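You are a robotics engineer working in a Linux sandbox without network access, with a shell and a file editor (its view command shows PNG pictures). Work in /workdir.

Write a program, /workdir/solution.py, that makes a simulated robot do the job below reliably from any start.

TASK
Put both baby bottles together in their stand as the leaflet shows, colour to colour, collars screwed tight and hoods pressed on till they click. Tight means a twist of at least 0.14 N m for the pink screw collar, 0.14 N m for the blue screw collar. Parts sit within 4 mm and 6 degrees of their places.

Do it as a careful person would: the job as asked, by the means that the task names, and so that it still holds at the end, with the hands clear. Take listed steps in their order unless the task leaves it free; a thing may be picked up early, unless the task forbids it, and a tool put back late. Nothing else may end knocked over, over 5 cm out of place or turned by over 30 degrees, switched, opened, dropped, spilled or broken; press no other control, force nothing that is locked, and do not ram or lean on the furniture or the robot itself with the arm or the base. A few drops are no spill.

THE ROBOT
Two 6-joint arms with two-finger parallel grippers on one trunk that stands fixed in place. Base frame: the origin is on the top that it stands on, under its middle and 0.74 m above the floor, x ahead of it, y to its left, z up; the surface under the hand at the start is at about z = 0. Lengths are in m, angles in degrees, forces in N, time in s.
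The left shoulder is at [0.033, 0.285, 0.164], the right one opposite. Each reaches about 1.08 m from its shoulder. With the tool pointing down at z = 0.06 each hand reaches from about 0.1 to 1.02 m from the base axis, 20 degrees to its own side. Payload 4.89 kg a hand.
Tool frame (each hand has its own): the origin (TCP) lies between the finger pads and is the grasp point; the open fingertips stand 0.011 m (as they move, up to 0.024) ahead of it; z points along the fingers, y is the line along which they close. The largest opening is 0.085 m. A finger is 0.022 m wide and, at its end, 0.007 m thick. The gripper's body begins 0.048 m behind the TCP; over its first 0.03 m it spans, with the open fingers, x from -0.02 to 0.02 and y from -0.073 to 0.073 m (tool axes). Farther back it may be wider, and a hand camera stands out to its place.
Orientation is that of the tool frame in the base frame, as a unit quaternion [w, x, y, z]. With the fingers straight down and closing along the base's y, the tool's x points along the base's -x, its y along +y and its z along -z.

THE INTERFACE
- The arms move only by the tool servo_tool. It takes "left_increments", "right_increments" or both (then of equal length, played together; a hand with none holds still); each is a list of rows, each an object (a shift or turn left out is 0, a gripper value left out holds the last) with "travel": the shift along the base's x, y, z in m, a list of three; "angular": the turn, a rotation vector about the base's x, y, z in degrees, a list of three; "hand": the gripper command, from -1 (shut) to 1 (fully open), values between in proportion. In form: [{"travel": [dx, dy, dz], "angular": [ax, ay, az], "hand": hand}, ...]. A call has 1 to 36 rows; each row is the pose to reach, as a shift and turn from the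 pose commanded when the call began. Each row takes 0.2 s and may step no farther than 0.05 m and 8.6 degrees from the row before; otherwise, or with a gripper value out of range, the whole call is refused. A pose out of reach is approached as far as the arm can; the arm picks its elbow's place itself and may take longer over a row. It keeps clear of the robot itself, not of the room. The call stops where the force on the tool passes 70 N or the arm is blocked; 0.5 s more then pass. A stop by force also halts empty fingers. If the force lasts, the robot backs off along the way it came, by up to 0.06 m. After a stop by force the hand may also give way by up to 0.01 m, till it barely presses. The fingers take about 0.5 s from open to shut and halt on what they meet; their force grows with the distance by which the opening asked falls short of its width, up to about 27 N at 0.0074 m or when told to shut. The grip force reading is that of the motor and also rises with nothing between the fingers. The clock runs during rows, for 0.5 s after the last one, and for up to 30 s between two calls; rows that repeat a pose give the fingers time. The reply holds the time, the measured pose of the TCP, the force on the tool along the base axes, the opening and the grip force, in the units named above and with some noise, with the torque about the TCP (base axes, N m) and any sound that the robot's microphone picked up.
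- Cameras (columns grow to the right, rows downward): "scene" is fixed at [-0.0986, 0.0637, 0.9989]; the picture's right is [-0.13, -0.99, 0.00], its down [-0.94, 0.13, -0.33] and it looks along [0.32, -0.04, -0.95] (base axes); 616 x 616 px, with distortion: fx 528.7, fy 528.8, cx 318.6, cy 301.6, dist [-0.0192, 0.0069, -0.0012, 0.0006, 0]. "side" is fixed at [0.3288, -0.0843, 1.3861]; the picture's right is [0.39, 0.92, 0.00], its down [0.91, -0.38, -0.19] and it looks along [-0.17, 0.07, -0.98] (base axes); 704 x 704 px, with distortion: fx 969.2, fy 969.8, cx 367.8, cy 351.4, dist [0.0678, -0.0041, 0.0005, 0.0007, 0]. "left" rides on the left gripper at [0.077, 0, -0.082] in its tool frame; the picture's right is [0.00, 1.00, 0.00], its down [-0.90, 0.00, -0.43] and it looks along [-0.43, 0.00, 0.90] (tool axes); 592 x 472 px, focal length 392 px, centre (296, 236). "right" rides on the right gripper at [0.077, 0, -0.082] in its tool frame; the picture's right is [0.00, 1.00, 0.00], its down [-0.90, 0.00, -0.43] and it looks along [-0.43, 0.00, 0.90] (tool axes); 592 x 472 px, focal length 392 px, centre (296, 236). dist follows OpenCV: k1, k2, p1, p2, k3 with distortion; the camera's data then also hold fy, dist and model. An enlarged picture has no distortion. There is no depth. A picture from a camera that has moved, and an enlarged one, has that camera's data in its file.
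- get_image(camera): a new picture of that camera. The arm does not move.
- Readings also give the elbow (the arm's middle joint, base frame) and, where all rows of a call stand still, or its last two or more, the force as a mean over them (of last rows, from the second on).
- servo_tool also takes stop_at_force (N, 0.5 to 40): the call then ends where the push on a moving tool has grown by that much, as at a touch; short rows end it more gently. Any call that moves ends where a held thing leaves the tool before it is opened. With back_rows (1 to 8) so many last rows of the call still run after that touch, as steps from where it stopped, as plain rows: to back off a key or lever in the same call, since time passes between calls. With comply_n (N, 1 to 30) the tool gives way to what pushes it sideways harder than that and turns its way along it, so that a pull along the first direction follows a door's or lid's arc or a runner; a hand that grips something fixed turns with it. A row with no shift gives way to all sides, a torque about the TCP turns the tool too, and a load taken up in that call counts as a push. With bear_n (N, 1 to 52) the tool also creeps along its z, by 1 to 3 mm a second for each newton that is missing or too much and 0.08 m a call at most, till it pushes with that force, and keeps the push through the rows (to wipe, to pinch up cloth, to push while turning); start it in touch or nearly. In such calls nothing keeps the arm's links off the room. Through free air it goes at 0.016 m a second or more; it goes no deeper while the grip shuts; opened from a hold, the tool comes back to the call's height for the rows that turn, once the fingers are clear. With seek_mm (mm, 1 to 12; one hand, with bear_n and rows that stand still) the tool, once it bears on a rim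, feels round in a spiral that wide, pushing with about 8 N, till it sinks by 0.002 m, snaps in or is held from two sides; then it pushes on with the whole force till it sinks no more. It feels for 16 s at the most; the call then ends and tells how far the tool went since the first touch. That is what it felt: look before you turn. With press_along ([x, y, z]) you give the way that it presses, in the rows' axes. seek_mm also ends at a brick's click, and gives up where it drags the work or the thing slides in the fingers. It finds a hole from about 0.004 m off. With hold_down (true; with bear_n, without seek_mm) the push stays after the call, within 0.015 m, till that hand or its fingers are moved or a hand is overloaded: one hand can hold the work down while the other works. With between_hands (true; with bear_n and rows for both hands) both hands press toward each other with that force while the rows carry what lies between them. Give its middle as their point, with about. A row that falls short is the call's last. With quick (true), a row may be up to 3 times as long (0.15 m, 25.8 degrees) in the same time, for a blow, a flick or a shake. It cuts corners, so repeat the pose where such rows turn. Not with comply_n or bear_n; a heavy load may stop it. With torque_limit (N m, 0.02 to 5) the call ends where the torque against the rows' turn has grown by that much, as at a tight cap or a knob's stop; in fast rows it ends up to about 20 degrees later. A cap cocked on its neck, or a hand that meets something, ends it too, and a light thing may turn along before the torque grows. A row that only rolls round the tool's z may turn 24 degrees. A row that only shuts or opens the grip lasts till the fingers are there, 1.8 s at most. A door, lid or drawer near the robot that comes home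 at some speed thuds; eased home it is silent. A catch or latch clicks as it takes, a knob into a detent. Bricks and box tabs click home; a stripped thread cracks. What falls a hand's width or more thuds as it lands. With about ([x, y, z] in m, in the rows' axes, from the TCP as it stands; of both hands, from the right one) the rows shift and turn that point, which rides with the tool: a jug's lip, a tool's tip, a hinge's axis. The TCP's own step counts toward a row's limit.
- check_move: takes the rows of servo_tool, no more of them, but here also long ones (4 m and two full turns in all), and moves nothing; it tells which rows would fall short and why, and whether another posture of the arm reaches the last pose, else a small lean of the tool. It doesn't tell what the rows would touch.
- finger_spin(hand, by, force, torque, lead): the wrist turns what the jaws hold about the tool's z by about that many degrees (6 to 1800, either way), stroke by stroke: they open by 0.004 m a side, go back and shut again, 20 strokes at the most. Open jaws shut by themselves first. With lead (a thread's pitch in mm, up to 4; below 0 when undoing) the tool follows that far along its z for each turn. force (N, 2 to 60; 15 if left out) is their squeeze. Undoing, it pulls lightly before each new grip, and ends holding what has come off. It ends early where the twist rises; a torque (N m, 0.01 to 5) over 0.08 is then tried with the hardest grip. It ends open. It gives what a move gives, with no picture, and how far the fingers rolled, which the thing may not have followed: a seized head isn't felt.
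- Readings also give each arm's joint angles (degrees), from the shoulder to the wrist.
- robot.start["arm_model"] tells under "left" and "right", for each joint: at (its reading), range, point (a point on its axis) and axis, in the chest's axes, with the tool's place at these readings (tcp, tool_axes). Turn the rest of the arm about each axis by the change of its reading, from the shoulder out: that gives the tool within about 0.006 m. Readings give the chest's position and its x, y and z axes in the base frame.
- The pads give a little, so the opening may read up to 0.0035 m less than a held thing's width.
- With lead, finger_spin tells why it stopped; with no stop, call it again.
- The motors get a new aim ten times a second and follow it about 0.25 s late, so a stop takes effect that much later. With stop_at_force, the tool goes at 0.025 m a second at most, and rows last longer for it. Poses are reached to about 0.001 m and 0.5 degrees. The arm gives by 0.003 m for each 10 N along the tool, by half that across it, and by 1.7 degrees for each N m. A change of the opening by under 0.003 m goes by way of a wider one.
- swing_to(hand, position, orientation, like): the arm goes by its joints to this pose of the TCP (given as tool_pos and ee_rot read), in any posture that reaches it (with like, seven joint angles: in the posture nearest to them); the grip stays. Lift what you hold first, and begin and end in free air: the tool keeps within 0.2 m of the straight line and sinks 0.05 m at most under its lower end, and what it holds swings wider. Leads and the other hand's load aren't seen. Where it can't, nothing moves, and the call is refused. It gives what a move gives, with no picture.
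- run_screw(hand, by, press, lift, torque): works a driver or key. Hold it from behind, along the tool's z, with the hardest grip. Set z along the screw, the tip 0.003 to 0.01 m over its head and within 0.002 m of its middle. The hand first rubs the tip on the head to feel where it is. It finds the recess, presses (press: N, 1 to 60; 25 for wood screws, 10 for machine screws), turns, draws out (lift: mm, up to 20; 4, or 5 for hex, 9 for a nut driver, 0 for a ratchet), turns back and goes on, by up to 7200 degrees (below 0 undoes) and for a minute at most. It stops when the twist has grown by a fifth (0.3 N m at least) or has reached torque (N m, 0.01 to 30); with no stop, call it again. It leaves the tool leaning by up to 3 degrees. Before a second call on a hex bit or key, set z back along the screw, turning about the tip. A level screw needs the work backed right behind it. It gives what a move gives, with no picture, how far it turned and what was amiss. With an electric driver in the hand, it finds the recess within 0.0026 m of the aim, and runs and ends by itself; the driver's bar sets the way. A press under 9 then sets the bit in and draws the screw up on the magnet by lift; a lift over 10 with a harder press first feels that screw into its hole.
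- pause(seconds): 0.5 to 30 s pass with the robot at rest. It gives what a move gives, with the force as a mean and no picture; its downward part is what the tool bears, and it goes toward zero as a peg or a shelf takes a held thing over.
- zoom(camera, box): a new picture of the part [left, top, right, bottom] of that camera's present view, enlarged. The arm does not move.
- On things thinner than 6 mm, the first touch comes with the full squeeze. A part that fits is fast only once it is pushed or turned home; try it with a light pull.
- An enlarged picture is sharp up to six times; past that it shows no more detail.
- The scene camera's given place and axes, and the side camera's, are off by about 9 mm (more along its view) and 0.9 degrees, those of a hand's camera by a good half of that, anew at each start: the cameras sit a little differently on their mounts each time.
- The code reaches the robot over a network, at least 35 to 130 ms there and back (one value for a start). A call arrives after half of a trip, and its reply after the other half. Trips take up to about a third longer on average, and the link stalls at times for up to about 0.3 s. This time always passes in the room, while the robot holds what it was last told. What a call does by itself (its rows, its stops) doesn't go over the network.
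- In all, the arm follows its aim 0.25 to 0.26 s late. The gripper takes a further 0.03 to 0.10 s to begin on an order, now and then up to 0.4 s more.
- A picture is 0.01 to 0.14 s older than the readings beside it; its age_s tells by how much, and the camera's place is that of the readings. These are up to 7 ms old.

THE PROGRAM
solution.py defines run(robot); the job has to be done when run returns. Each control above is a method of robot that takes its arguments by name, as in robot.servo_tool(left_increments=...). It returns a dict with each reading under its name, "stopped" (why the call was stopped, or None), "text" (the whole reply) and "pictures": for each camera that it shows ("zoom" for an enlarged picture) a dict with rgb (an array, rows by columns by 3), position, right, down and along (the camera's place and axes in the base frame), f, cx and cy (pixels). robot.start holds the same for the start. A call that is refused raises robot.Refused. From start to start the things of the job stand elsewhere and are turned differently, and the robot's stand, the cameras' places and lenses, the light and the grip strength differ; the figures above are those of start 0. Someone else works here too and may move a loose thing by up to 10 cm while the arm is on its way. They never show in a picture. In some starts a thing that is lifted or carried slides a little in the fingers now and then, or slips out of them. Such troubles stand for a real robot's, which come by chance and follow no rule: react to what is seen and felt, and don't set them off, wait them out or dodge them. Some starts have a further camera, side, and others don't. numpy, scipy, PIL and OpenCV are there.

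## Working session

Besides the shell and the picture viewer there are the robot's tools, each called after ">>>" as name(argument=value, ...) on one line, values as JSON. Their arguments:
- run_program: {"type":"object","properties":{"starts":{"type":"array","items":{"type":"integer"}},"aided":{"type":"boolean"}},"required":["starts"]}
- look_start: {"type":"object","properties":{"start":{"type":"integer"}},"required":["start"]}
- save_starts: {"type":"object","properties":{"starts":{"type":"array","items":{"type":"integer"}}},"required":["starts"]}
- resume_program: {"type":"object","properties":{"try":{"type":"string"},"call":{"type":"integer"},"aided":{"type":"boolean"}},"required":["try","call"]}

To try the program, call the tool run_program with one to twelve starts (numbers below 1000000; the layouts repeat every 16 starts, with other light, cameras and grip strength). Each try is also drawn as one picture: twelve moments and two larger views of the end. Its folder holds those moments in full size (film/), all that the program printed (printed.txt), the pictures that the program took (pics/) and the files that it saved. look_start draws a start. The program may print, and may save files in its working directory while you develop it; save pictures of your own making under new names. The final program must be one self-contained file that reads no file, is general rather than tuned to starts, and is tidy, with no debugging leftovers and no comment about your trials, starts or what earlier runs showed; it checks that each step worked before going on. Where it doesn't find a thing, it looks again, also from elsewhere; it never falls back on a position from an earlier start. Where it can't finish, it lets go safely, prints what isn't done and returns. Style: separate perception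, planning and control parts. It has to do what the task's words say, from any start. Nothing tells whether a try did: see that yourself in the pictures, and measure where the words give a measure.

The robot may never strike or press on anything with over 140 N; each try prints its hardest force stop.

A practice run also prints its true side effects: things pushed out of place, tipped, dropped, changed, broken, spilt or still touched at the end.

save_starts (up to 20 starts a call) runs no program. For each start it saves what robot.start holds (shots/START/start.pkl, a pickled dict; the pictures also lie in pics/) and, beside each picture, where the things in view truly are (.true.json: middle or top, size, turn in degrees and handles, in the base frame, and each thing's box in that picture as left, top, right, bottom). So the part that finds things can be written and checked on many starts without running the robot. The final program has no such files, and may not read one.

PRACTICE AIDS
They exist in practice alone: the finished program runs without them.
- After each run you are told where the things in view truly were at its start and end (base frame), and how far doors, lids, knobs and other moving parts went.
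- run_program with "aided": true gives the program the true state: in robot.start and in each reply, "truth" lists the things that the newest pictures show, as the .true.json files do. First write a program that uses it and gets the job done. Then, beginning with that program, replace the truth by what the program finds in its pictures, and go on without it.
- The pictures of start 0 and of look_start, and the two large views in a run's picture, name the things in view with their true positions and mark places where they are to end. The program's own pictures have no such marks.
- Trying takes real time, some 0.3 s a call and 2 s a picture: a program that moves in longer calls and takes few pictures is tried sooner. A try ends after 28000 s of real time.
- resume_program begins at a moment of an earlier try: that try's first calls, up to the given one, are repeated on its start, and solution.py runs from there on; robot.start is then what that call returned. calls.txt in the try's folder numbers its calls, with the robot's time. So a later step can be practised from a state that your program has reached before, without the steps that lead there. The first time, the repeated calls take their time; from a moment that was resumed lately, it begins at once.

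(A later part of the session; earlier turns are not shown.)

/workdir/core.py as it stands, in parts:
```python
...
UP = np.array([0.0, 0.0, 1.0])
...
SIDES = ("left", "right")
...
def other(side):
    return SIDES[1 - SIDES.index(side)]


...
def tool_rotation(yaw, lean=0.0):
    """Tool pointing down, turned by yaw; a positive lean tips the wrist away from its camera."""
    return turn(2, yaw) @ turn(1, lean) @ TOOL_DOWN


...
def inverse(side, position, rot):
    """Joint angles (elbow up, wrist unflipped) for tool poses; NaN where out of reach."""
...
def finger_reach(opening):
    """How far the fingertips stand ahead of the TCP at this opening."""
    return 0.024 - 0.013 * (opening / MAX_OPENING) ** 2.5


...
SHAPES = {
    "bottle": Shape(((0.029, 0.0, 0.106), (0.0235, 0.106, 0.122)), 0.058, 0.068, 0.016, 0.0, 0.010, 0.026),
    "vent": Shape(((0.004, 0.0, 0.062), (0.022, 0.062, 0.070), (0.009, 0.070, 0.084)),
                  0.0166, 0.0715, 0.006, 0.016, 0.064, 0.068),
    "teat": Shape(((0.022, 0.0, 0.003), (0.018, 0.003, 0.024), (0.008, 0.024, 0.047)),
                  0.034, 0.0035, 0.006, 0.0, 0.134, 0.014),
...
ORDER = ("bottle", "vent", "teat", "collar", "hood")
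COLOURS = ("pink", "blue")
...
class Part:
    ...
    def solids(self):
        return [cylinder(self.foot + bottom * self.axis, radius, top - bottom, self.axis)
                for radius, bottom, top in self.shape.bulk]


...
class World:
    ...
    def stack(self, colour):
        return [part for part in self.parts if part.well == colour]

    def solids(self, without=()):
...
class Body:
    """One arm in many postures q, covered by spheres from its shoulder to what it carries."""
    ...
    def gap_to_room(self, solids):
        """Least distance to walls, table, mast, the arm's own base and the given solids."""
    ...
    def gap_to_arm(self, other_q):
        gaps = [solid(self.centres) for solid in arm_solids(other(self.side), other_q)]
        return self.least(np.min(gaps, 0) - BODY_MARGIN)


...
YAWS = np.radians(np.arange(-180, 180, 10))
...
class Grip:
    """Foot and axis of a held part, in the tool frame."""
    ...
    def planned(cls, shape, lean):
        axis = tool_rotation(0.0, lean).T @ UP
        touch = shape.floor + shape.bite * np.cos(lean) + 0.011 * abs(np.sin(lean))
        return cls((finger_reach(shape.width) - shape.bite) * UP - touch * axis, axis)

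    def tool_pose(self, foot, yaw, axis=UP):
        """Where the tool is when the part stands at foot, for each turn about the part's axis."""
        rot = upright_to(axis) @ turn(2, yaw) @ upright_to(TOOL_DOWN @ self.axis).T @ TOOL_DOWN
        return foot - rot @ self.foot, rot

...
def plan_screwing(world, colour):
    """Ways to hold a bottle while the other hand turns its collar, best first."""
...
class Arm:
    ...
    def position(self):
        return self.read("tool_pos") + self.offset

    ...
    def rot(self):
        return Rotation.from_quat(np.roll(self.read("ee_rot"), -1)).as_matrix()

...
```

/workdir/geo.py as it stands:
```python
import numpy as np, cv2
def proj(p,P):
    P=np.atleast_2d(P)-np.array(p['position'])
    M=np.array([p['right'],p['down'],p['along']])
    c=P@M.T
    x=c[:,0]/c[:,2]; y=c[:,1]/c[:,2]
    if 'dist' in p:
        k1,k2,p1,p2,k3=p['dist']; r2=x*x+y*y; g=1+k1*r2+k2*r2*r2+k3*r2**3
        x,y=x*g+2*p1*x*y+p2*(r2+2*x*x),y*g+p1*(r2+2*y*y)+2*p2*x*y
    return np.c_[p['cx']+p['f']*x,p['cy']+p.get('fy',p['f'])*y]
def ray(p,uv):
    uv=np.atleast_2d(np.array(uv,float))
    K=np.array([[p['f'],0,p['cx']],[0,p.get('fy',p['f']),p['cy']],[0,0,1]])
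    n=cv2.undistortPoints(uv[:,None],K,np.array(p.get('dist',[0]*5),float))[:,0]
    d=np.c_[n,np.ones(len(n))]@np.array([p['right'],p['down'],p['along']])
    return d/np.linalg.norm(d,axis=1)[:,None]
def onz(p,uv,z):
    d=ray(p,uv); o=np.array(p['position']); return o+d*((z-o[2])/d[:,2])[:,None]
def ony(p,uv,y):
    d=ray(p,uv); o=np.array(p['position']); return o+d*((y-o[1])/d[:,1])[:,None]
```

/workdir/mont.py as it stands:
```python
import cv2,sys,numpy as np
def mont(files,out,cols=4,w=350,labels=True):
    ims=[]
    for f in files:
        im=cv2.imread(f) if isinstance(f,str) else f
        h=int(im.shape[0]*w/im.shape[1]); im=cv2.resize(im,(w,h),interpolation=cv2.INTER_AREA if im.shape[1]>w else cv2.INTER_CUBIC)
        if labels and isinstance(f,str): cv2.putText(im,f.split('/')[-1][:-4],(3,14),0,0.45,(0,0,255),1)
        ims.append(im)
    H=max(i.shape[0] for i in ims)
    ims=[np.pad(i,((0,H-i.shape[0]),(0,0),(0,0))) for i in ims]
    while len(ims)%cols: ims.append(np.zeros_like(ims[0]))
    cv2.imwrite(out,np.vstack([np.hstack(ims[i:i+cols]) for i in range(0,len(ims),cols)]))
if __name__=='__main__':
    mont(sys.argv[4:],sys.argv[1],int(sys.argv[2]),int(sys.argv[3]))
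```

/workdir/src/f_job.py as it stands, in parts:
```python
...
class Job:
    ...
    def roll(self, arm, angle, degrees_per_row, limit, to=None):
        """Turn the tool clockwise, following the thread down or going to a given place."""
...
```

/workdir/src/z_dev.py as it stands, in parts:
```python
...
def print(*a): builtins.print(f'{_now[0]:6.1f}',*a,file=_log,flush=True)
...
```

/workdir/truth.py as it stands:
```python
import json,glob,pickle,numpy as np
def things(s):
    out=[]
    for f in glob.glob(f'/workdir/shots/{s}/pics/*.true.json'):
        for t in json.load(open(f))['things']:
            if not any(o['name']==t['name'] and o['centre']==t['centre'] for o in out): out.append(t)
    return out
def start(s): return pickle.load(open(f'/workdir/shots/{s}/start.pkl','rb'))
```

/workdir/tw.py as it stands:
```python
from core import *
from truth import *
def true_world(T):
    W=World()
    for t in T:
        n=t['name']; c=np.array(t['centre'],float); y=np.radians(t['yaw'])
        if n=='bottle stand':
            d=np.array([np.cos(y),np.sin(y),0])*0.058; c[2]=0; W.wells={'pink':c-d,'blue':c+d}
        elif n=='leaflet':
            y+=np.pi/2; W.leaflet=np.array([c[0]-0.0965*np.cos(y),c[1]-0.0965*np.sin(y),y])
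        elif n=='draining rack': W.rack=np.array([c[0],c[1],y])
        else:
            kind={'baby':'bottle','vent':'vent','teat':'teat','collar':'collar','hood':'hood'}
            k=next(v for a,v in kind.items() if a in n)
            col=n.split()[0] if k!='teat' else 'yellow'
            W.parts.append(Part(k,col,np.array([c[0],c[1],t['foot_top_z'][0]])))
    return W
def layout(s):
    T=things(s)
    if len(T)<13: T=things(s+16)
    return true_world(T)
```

View /workdir/view/m.png

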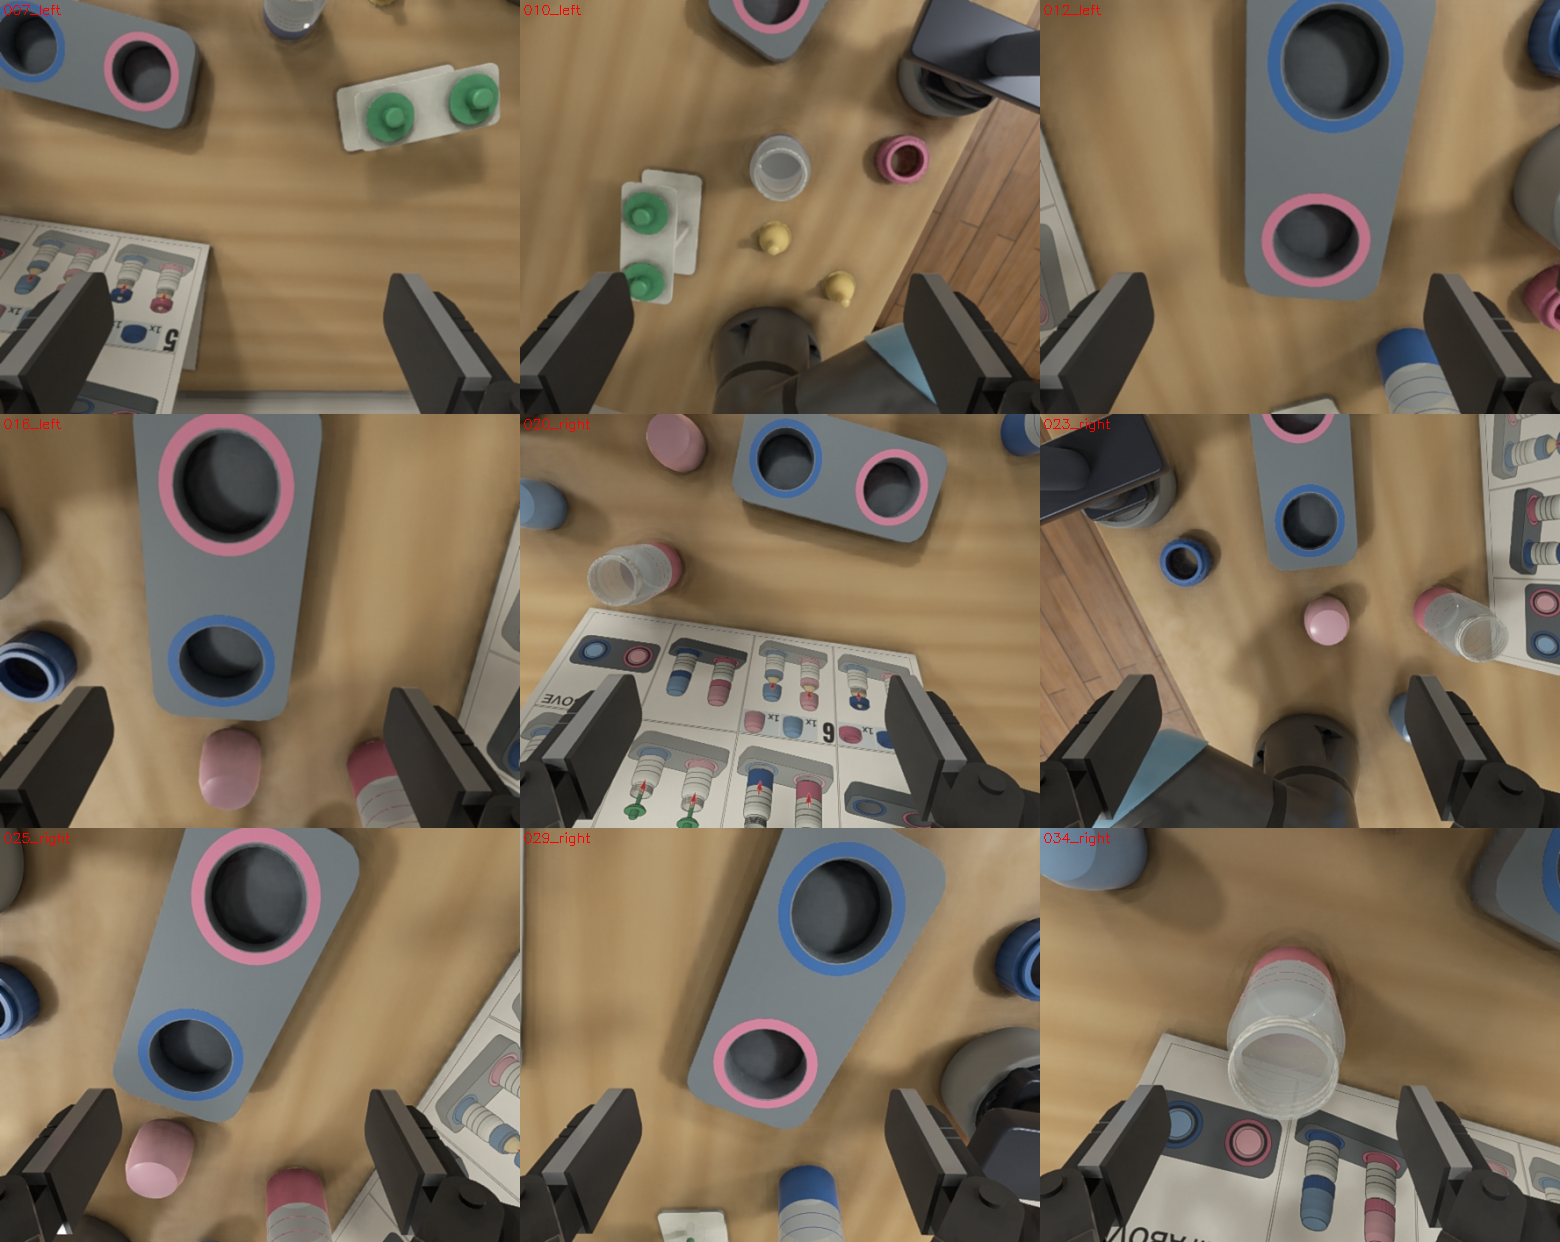

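```bash
cd /workdir && cat > pl.py <<'E'
import pickle,glob,cv2,numpy as np,os
def load(run):
    """pictures of a run: list of dicts with file, tag, cam, truth, rd, meta"""
    P=pickle.load(open(f'{run}/pics.pkl','rb'))
    files=[f for f in sorted(glob.glob(f'{run}/pics/*.png'),key=lambda f:int(os.path.basename(f).split('_')[0])) if not os.path.basename(f).startswith('000_')]
    assert len(files)>=len(P),(len(files),len(P))
    for p,f in zip(P,files): p['file']=f; assert f.endswith(p['cam']+'.png'); p['run']=run
    return P
def rgb(p): return cv2.cvtColor(cv2.imread(p['file']),cv2.COLOR_BGR2RGB)
E
python3 - <<'E'
from pl import *
from mont import mont
P=load('runs/017_start3')
print([(i,p['tag'][0][:3]+' '+p['tag'][1]) for i,p in enumerate(P) if i>7])
ims=[]
for i,p in enumerate(P):
    im=cv2.imread(p['file']); cv2.putText(im,f"{i} {p['tag'][:2]}",(3,20),0,0.7,(0,0,255),2); ims.append(im)
mont([ims[i] for i in (9,10,12,13,15,17,18,19,20,21,22,23)],'view/m.png',4,400)
E
```

```text
[(8, 'loc pink bottle'), (9, 'han pink bottle'), (10, 'han pink bottle'), (11, 'han pink bottle'), (12, 'loc pink bottle'), (13, 'loc blue bottle'), (14, 'han blue bottle'), (15, 'han blue bottle'), (16, 'han blue bottle'), (17, 'loc blue bottle'), (18, 'loc green vent'), (19, 'han green vent'), (20, 'han green vent'), (21, 'han green vent'), (22, 'loc green vent'), (23, 'loc green vent'), (24, 'han green vent'), (25, 'han green vent'), (26, 'han green vent'), (27, 'loc green vent'), (28, 'loc yellow teat'), (29, 'han yellow teat'), (30, 'han yellow teat'), (31, 'han yellow teat'), (32, 'loc yellow teat'), (33, 'loc yellow teat'), (34, 'han yellow teat'), (35, 'han yellow teat'), (36, 'han yellow teat'), (37, 'loc yellow teat'), (38, 'loc pink collar'), (39, 'han pink collar'), (40, 'han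 pink collar'), (41, 'han pink collar'), (42, 'loc pink collar'), (43, 'loc blue collar'), (44, 'han blue collar'), (45, 'han blue collar'), (46, 'han blue collar'), (47, 'loc blue collar'), (48, 'tar pink'), (49, 'loc pink collar'), (50, 'loc pink collar'), (51, 'tar blue'), (52, 'loc blue collar'), (53, 'loc blue collar'), (54, 'loc pink hood'), (55, 'loc pink hood'), (56, 'han pink hood'), (57, 'han pink hood'), (58, 'loc pink hood'), (59, 'loc blue hood'), (60, 'han blue hood'), (61, 'han blue hood'), (62, 'han blue hood'), (63, 'han blue hood'), (64, 'loc blue hood')]
```

View /workdir/view/m.png

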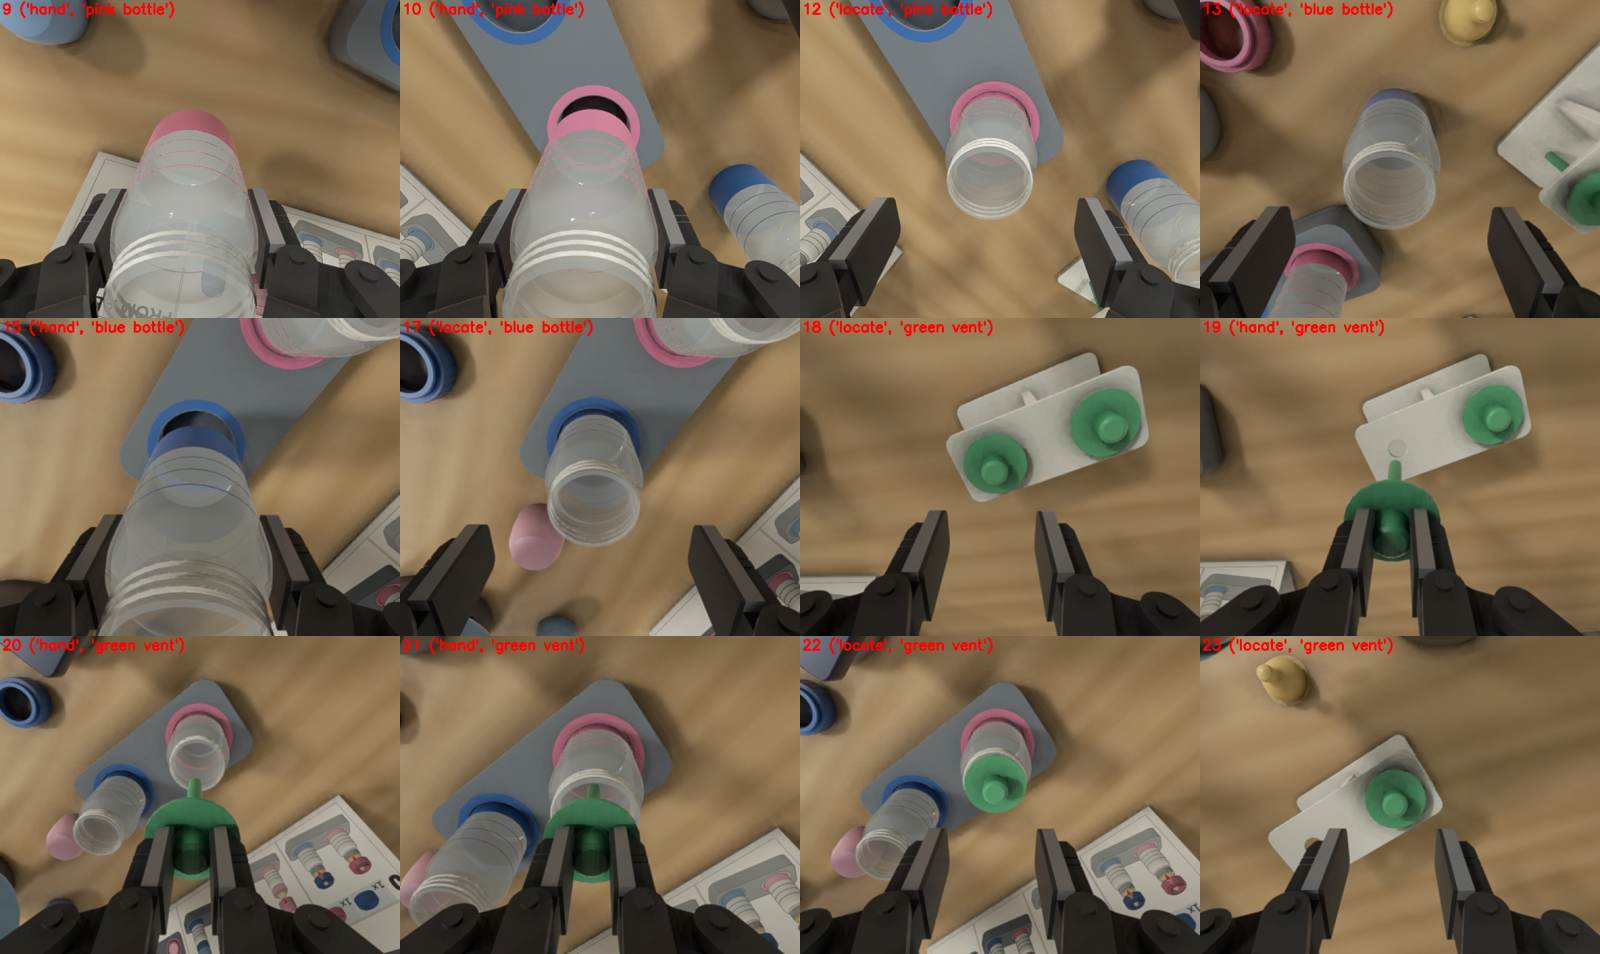

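```bash
cd /workdir && python3 - <<'E'
from pl import *
from mont import mont
P=load('runs/017_start3')
ims=[]
for i,p in enumerate(P):
    im=cv2.imread(p['file']); cv2.putText(im,f"{i} {p['tag'][:2]}",(3,20),0,0.7,(0,0,255),2); ims.append(im)
mont([ims[i] for i in (28,29,30,32,33,34,35,38,39,40,42,45,48,49,50,51,55,56,57,58)],'view/m.png',4,400)
E
```

```text
(no output)
```

View /workdir/view/m.png

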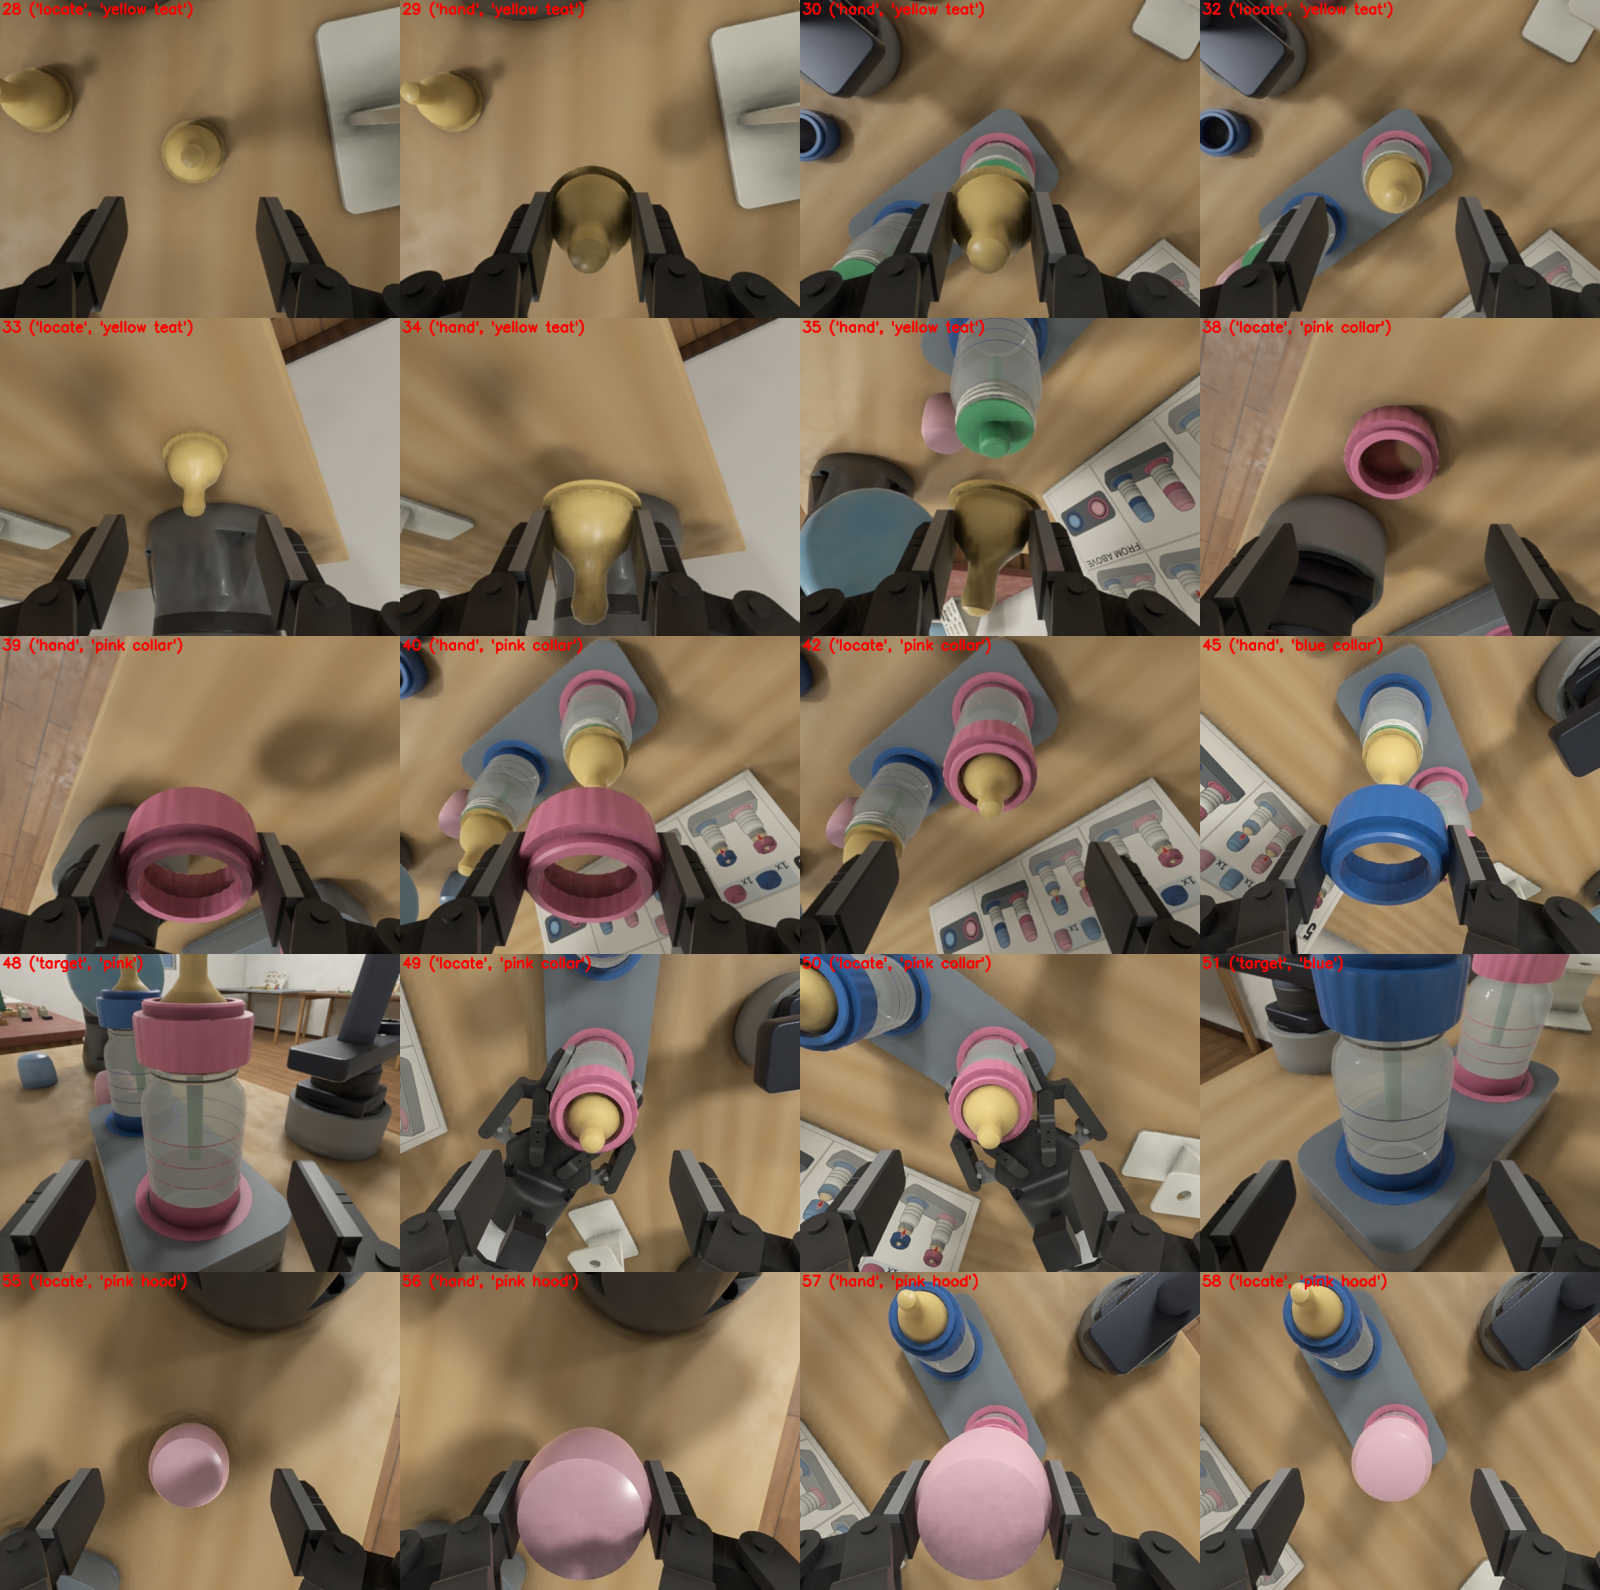

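```bash
cd /workdir && cat > t1.py <<'E'
from tw import *
from pl import *
np.set_printoptions(precision=3,suppress=True,linewidth=200)
for run in ('runs/015_start1','runs/017_start3'):
  P=load(run)
  for side in SIDES:
    A=[];b=[];Rs=[]
    for p in P:
        if p['cam']!=side: continue
        m=p['meta'][side]; R=Rotation.from_quat(np.roll(p['rd'][side+'_ee_rot'],-1)).as_matrix(); t=np.array(p['rd'][side+'_tool_pos'])
        A.append(np.c_[R,np.eye(3)]); b.append(np.array(m['position'])-t)
        Rs.append(R.T@np.array([m['right'],m['down'],m['along']]).T)
    A=np.vstack(A); b=np.concatenate(b); x=np.linalg.lstsq(A,b,rcond=None)[0]; r=(A@x-b).reshape(-1,3)
    Rm=Rotation.from_matrix(Rs); d=np.degrees((Rm*Rm.mean().inv()).as_rotvec())
    print(run,side,len(r),x*1000,'res mm',r.std(0)*1000,abs(r).max()*1000,'rot deg',d.std(0),abs(d).max())
import time
for s in range(16):
    W=layout(s); W.parts=[p for p in W.parts if p.kind=='hood']
    for c in COLOURS:
        for k in ORDER[:4]: W.parts.append(Part(k,c,W.wells[c]+SHAPES[k].seat*UP,well=c))
    out=[]
    for c in COLOURS:
        t=time.time(); pl=plan_screwing(W,c)
        out.append(f'{c} n{len(pl)} '+(f'{pl[0].holder} z{pl[0].position[2]:.3f} dir{pl[0].rot[:,2]} m{pl[0].merit*1000:.0f} range{np.degrees(pl[0].start-pl[0].end):.0f} {time.time()-t:.1f}s' if pl else ''))
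    print(s,' | '.join(out))
E
python3 t1.py
```

```text
runs/015_start1 left 24 [ 76.843  -0.027 -81.464  -0.6    -0.359  -0.041] res mm [0.181 0.138 0.158] 0.4009092334665773 rot deg [0.052 0.054 0.043] 0.10956488002554758
runs/015_start1 right 9 [ 76.993   0.008 -82.544   0.565   0.417  -0.747] res mm [0.073 0.085 0.196] 0.4713280085983651 rot deg [0.057 0.037 0.042] 0.09538717053748534
runs/017_start3 left 42 [ 76.891   0.012 -81.423  -0.442   0.839   0.005] res mm [0.195 0.207 0.191] 0.5986835009925418 rot deg [0.056 0.058 0.041] 0.1711663482694782
runs/017_start3 right 23 [ 76.855  -0.015 -81.697   0.403  -0.852   0.138] res mm [0.15  0.232 0.134] 0.5550134459507763 rot deg [0.058 0.084 0.045] 0.22926995801095965
0 pink n4 left z0.061 dir[-0.75  -0.433 -0.5  ] m13 range60 0.2s | blue n18 left z0.076 dir[-0.492  0.853 -0.174] m16 range60 0.3s
1 pink n5 left z0.061 dir[-0.296 -0.814 -0.5  ] m13 range60 0.3s | blue n16 right z0.088 dir[-0.766  0.642 -0.035] m18 range60 0.3s
2 pink n9 right z0.063 dir[-0.476 -0.824 -0.309] m15 range60 0.3s | blue n11 right z0.076 dir[-0.633  0.754 -0.174] m16 range60 0.3s
3 pink n18 left z0.088 dir[-0.642 -0.766 -0.035] m18 range60 0.3s | blue n6 right z0.061 dir[-0.557  0.663 -0.5  ] m13 range60 0.3s
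4 pink n15 left z0.076 dir[-0.925 -0.337 -0.174] m16 range60 0.3s | blue n19 right z0.076 dir[-0.754  0.633 -0.174] m16 range60 0.3s
5 pink n0  | blue n12 right z0.076 dir[-0.492  0.853 -0.174] m17 range60 0.3s
6 pink n0  | blue n22 right z0.088 dir[-0.939  0.342 -0.035] m20 range60 0.3s
7 pink n4 left z0.061 dir[-0.663 -0.557 -0.5  ] m13 range60 0.2s | blue n2 right z0.061 dir[-0.557  0.663 -0.5  ] m13 range60 0.2s
8 pink n0  | blue n14 right z0.076 dir[-0.492  0.853 -0.174] m16 range60 0.3s
9 pink n7 left z0.061 dir[-0.866 -0.    -0.5  ] m13 range60 0.3s | blue n15 left z0.063 dir[-0.611  0.729 -0.309] m14 range60 0.3s
10 pink n19 left z0.076 dir[-0.754 -0.633 -0.174] m16 range60 0.3s | blue n17 right z0.088 dir[-0.766  0.642 -0.035] m19 range60 0.3s
11 pink n5 right z0.063 dir[-0.476 -0.824 -0.309] m15 range60 0.3s | blue n3 right z0.076 dir[-0.337  0.925 -0.174] m16 range60 0.3s
12 pink n3 left z0.061 dir[-0.75  -0.433 -0.5  ] m13 range60 0.3s | blue n15 right z0.088 dir[-0.766  0.642 -0.035] m20 range60 0.3s
13 pink n2 left z0.061 dir[-0.814 -0.296 -0.5  ] m12 range60 0.2s | blue n7 right z0.061 dir[-0.557  0.663 -0.5  ] m13 range60 0.3s
14 pink n9 left z0.076 dir[-0.853 -0.492 -0.174] m15 range60 0.3s | blue n13 right z0.088 dir[-0.342  0.939 -0.035] m20 range60 0.3s
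15 pink n0  | blue n16 right z0.076 dir[-0.492  0.853 -0.174] m17 range60 0.3s
```

```bash
cd /workdir && cat > feas3.py <<'E'
from tw import *
import sys
np.set_printoptions(precision=3,suppress=True,linewidth=200)
HY=np.radians(np.arange(-180,180,5))
for s in range(16):
    W=layout(s); W.parts=[p for p in W.parts if p.kind=='hood']
    for c in COLOURS:
        for k in ORDER[:4]: W.parts.append(Part(k,c,W.wells[c]+SHAPES[k].seat*UP,well=c))
    for c in COLOURS:
        w=W.wells[c]; sol=W.solids(W.stack(c)); out=[]
        for tl in (0,15,-15,30):
          best=(-1,)
          for holder in SIDES:
            g=Grip.planned(SHAPES['collar'],np.radians(tl))
            q=inverse(other(holder),*g.tool_pose(w+0.123*UP,YAWS)); T=Body(other(holder),q,0.068); tr=T.gap_to_room(sol)
            for lean,z in ((-35,0.056),(-40,0.056),(-45,0.056),(-50,0.056),(-55,0.058),(-60,0.06),(-68,0.07),(55,0.056),(60,0.056),(66,0.058),(72,0.062),(80,0.075),(88,0.088),(95,0.088)):
                R=tool_rotation(HY,np.radians(lean)); p=w+z*UP-0.003*R[:,:,2]
                qh=inverse(holder,p-np.linspace(0,0.05,2)[:,None,None]*R[:,:,2],R)
                room=Body(holder,qh,0.08).gap_to_room(sol).min(0)
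                for i in np.nonzero(room>max(0.004,min(best[0],0.02)))[0]:
                    gg=np.minimum(tr,T.gap_to_arm(qh[0,i])+0.008)
                    win=np.min([np.roll(gg,k) for k in range(-3,4)],0); sc=min(room[i],win.max())
                    if sc>best[0]: best=(sc,holder[0],lean,np.degrees(HY[i]),int((gg>0.006).sum())*10)
          out.append(f't{tl}: {best[0]*1000:.0f}mm '+(f'{best[1]} l{best[2]} y{best[3]:.0f} r{best[4]}' if len(best)>1 else ''))
        print(s,c,w[:2],W.leaflet,' | '.join(out),flush=True)
E
timeout 570 python3 feas3.py
```

```text
0 pink [0.14  0.019] [0.343 0.048 0.105] t0: 11mm r l-60 y170 r170 | t15: 11mm l l-60 y-155 r160 | t-15: 11mm l l-60 y-155 r140 | t30: 4mm r l-50 y-180 r30
0 blue [ 0.136 -0.097] [0.343 0.048 0.105] t0: 14mm r l80 y-30 r160 | t15: 16mm r l80 y-30 r90 | t-15: 16mm r l80 y-30 r120 | t30: 11mm r l-60 y20 r90
1 pink [ 0.186 -0.015] [ 0.343 -0.086  0.192] t0: 11mm l l-60 y-120 r160 | t15: 11mm r l-60 y140 r140 | t-15: 13mm l l72 y65 r100 | t30: 5mm r l80 y-50 r110
1 blue [ 0.13  -0.117] [ 0.343 -0.086  0.192] t0: 17mm r l88 y-40 r220 | t15: 19mm r l80 y-35 r100 | t-15: 23mm r l80 y-40 r120 | t30: 11mm r l72 y-170 r110
2 pink [ 0.149 -0.007] [ 0.357 -0.044 -0.035] t0: 11mm r l72 y60 r140 | t15: 11mm l l-60 y-160 r150 | t-15: 13mm l l72 y40 r90 | t30: 11mm l l-60 y-165 r120
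2 blue [ 0.165 -0.121] [ 0.357 -0.044 -0.035] t0: 13mm r l80 y-50 r160 | t15: 12mm r l72 y-180 r90 | t-15: 13mm r l72 y-175 r100 | t30: 13mm r l72 y-175 r120
3 pink [0.204 0.002] [ 0.374 -0.146 -0.157] t0: 15mm l l88 y55 r220 | t15: 11mm l l-60 y-160 r140 | t-15: 17mm l l80 y50 r130 | t30: 12mm l l88 y50 r150
3 blue [ 0.176 -0.11 ] [ 0.374 -0.146 -0.157] t0: 12mm l l80 y-70 r160 | t15: 11mm r l-60 y140 r140 | t-15: 13mm r l72 y-175 r100 | t30: 13mm r l72 y-175 r120
4 pink [0.178 0.052] [ 0.378 -0.163  0.105] t0: 13mm l l80 y45 r180 | t15: 13mm l l72 y20 r80 | t-15: 13mm l l80 y45 r130 | t30: 13mm l l80 y45 r130
4 blue [ 0.152 -0.062] [ 0.378 -0.163  0.105] t0: 14mm r l80 y-40 r160 | t15: 14mm r l80 y-40 r90 | t-15: 17mm r l80 y-40 r120 | t30: 11mm l l-60 y155 r100
5 pink [0.188 0.042] [ 0.35   0.037 -0.035] t0: 7mm l l-60 y-145 r140 | t15: 7mm l l-60 y-145 r160 | t-15: 9mm l l-55 y-150 r80 | t30: 6mm r l55 y40 r50
5 blue [ 0.194 -0.074] [ 0.35   0.037 -0.035] t0: 14mm r l80 y-65 r180 | t15: 11mm r l-60 y120 r150 | t-15: 18mm r l80 y-65 r140 | t30: 13mm r l80 y-70 r120
6 pink [ 0.187 -0.001] [0.381 0.085 0.   ] t0: 9mm l l-60 y-155 r140 | t15: 9mm r l-55 y170 r120 | t-15: 11mm l l-60 y-155 r140 | t30: 9mm r l-55 y170 r80
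6 blue [ 0.169 -0.115] [0.381 0.085 0.   ] t0: 17mm r l88 y-30 r240 | t15: 23mm r l80 y-20 r90 | t-15: 23mm r l80 y-20 r130 | t30: 11mm r l-60 y5 r120
7 pink [ 0.128 -0.013] [ 0.308 -0.076  0.   ] t0: 11mm l l-60 y-150 r160 | t15: 11mm l l-60 y-130 r140 | t-15: 13mm l l72 y50 r90 | t30: 4mm l l-68 y-125 r160
7 blue [ 0.178 -0.117] [ 0.308 -0.076  0.   ] t0: 11mm r l-60 y130 r160 | t15: 11mm r l-60 y130 r140 | t-15: 13mm r l72 y-55 r100 | t30: 10mm r l-60 y10 r110
8 pink [ 0.201 -0.003] [0.386 0.045 0.105] t0: 7mm r l-55 y-160 r90 | t15: 9mm r l-55 y-170 r90 | t-15: 9mm r l-55 y-170 r80 | t30: 9mm r l-55 y-170 r70
8 blue [ 0.201 -0.119] [0.386 0.045 0.105] t0: 14mm r l80 y-25 r180 | t15: 15mm r l80 y-30 r90 | t-15: 15mm r l80 y-30 r120 | t30: 15mm r l80 y-30 r100
9 pink [0.122 0.082] [0.352 0.049 0.035] t0: 11mm r l-60 y-180 r180 | t15: 11mm l l-60 y175 r180 | t-15: 11mm l l-60 y175 r150 | t30: 7mm l l66 y150 r90
9 blue [ 0.12  -0.034] [0.352 0.049 0.035] t0: 12mm r l80 y-35 r180 | t15: 12mm r l72 y-30 r70 | t-15: 10mm r l72 y-50 r70 | t30: 4mm r l-68 y135 r130
10 pink [ 0.159 -0.006] [ 0.395 -0.03  -0.017] t0: 13mm l l80 y40 r160 | t15: 11mm r l-60 y-160 r160 | t-15: 13mm l l80 y40 r120 | t30: 13mm l l80 y40 r120
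10 blue [ 0.123 -0.116] [ 0.395 -0.03  -0.017] t0: 16mm r l88 y-40 r220 | t15: 16mm r l80 y-30 r90 | t-15: 18mm r l88 y-35 r160 | t30: 13mm r l72 y-165 r120
11 pink [0.153 0.031] [ 0.316 -0.13  -0.035] t0: 11mm r l72 y60 r140 | t15: 12mm l l72 y30 r70 | t-15: 13mm l l72 y35 r100 | t30: 8mm l l-55 y-160 r80
11 blue [ 0.197 -0.077] [ 0.316 -0.13  -0.035] t0: 14mm r l80 y-70 r160 | t15: 11mm r l-60 y25 r100 | t-15: 17mm r l80 y-70 r130 | t30: 14mm l l80 y-160 r110
12 pink [0.177 0.044] [ 0.364  0.067 -0.087] t0: 11mm l l-60 y-140 r160 | t15: 11mm l l-60 y-150 r150 | t-15: 11mm l l-60 y-145 r140 | t30: 11mm l l-60 y-155 r120
12 blue [ 0.127 -0.062] [ 0.364  0.067 -0.087] t0: 17mm r l88 y-40 r240 | t15: 19mm r l80 y-35 r100 | t-15: 15mm r l80 y-55 r140 | t30: 7mm r l95 y-35 r140
13 pink [0.149 0.027] [ 0.33  -0.146 -0.105] t0: 11mm l l-60 y-160 r170 | t15: 11mm l l-60 y-165 r170 | t-15: 11mm l l-60 y-165 r140 | t30: 9mm r l-55 y-160 r70
13 blue [ 0.191 -0.081] [ 0.33  -0.146 -0.105] t0: 12mm r l80 y-70 r160 | t15: 11mm r l88 y-70 r180 | t-15: 13mm r l72 y-65 r100 | t30: 14mm l l80 y-160 r100
14 pink [0.166 0.045] [ 0.374 -0.123 -0.035] t0: 15mm l l88 y25 r220 | t15: 17mm l l88 y25 r170 | t-15: 17mm l l88 y25 r160 | t30: 14mm l l80 y25 r130
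14 blue [ 0.212 -0.061] [ 0.374 -0.123 -0.035] t0: 17mm r l88 y-70 r240 | t15: 15mm r l88 y-80 r170 | t-15: 17mm r l80 y-75 r130 | t30: 14mm r l88 y-80 r150
15 pink [0.167 0.056] [0.355 0.013 0.14 ] t0: 7mm r l-55 y-160 r100 | t15: 9mm l l-55 y170 r80 | t-15: 9mm l l-55 y170 r80 | t30: 9mm l l-55 y170 r70
15 blue [ 0.177 -0.06 ] [0.355 0.013 0.14 ] t0: 14mm r l80 y-55 r180 | t15: 11mm r l-60 y150 r150 | t-15: 17mm r l80 y-65 r140 | t30: 13mm r l80 y-70 r120
```

```bash
cd /workdir && python3 - <<'E'
from tw import *
from pl import *
from geo import *
from mont import mont
P=load('runs/017_start3')
def boxes(w):
    half,tip=w/2,finger_reach(w)
    out=[]
    for s in (-1,1):
        out.append(np.array(list(itertools.product((-0.011,0.011),(s*half,s*(half+0.008)),(tip,tip-0.038)))))
        out.append(np.array(list(itertools.product((-0.008,0.008),(s*(half+0.008),),(tip-0.008,)))+list(itertools.product((-0.014,0.014),(s*(half+0.003),s*(half+0.03)),(tip-0.04,tip-0.06)))))
        out.append(np.array(list(itertools.product((-0.014,0.014),(s*(half+0.003),s*(half+0.03)),(tip-0.04,tip-0.06)))+list(itertools.product((-0.02,0.02),(s*0.01,s*(0.06+0.2*w)),(-0.065,)))))
    return out
ims=[]
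for i in (2,9,19,18,29,28,35,39,44):
    p=P[i]; side=p['cam']; m=p['meta'][side]; R=Rotation.from_quat(np.roll(p['rd'][side+'_ee_rot'],-1)).as_matrix(); t=np.array(p['rd'][side+'_tool_pos'])
    im=cv2.imread(p['file']); im=cv2.convertScaleAbs(im,alpha=1.5,beta=10)
    for b in boxes(p['rd'][side+'_gripper_width']):
        cv2.polylines(im,[cv2.convexHull(np.int32(proj(m,b@R.T+t)))],True,(0,0,255),1)
    ims.append(im[200:])
mont(ims,'view/m.png',3,520)
import collections
R=collections.defaultdict(list)
for s in range(16):
    for p in layout(s).parts: R[p.name].append(p.foot[:2])
for k,v in R.items(): print(k,np.min(v,0),np.max(v,0))
E
```

```text
pink bottle [ 0.174 -0.265] [ 0.353 -0.138]
green vent [0.228 0.11 ] [0.362 0.338]
yellow teat [-0.016  0.178] [0.238 0.319]
blue bottle [0.075 0.06 ] [0.279 0.196]
pink collar [-0.054  0.099] [0.158 0.191]
pink hood [ 0.041 -0.363] [ 0.186 -0.193]
blue collar [-0.025 -0.262] [ 0.113 -0.098]
blue hood [ 0.172 -0.396] [ 0.387 -0.222]
```

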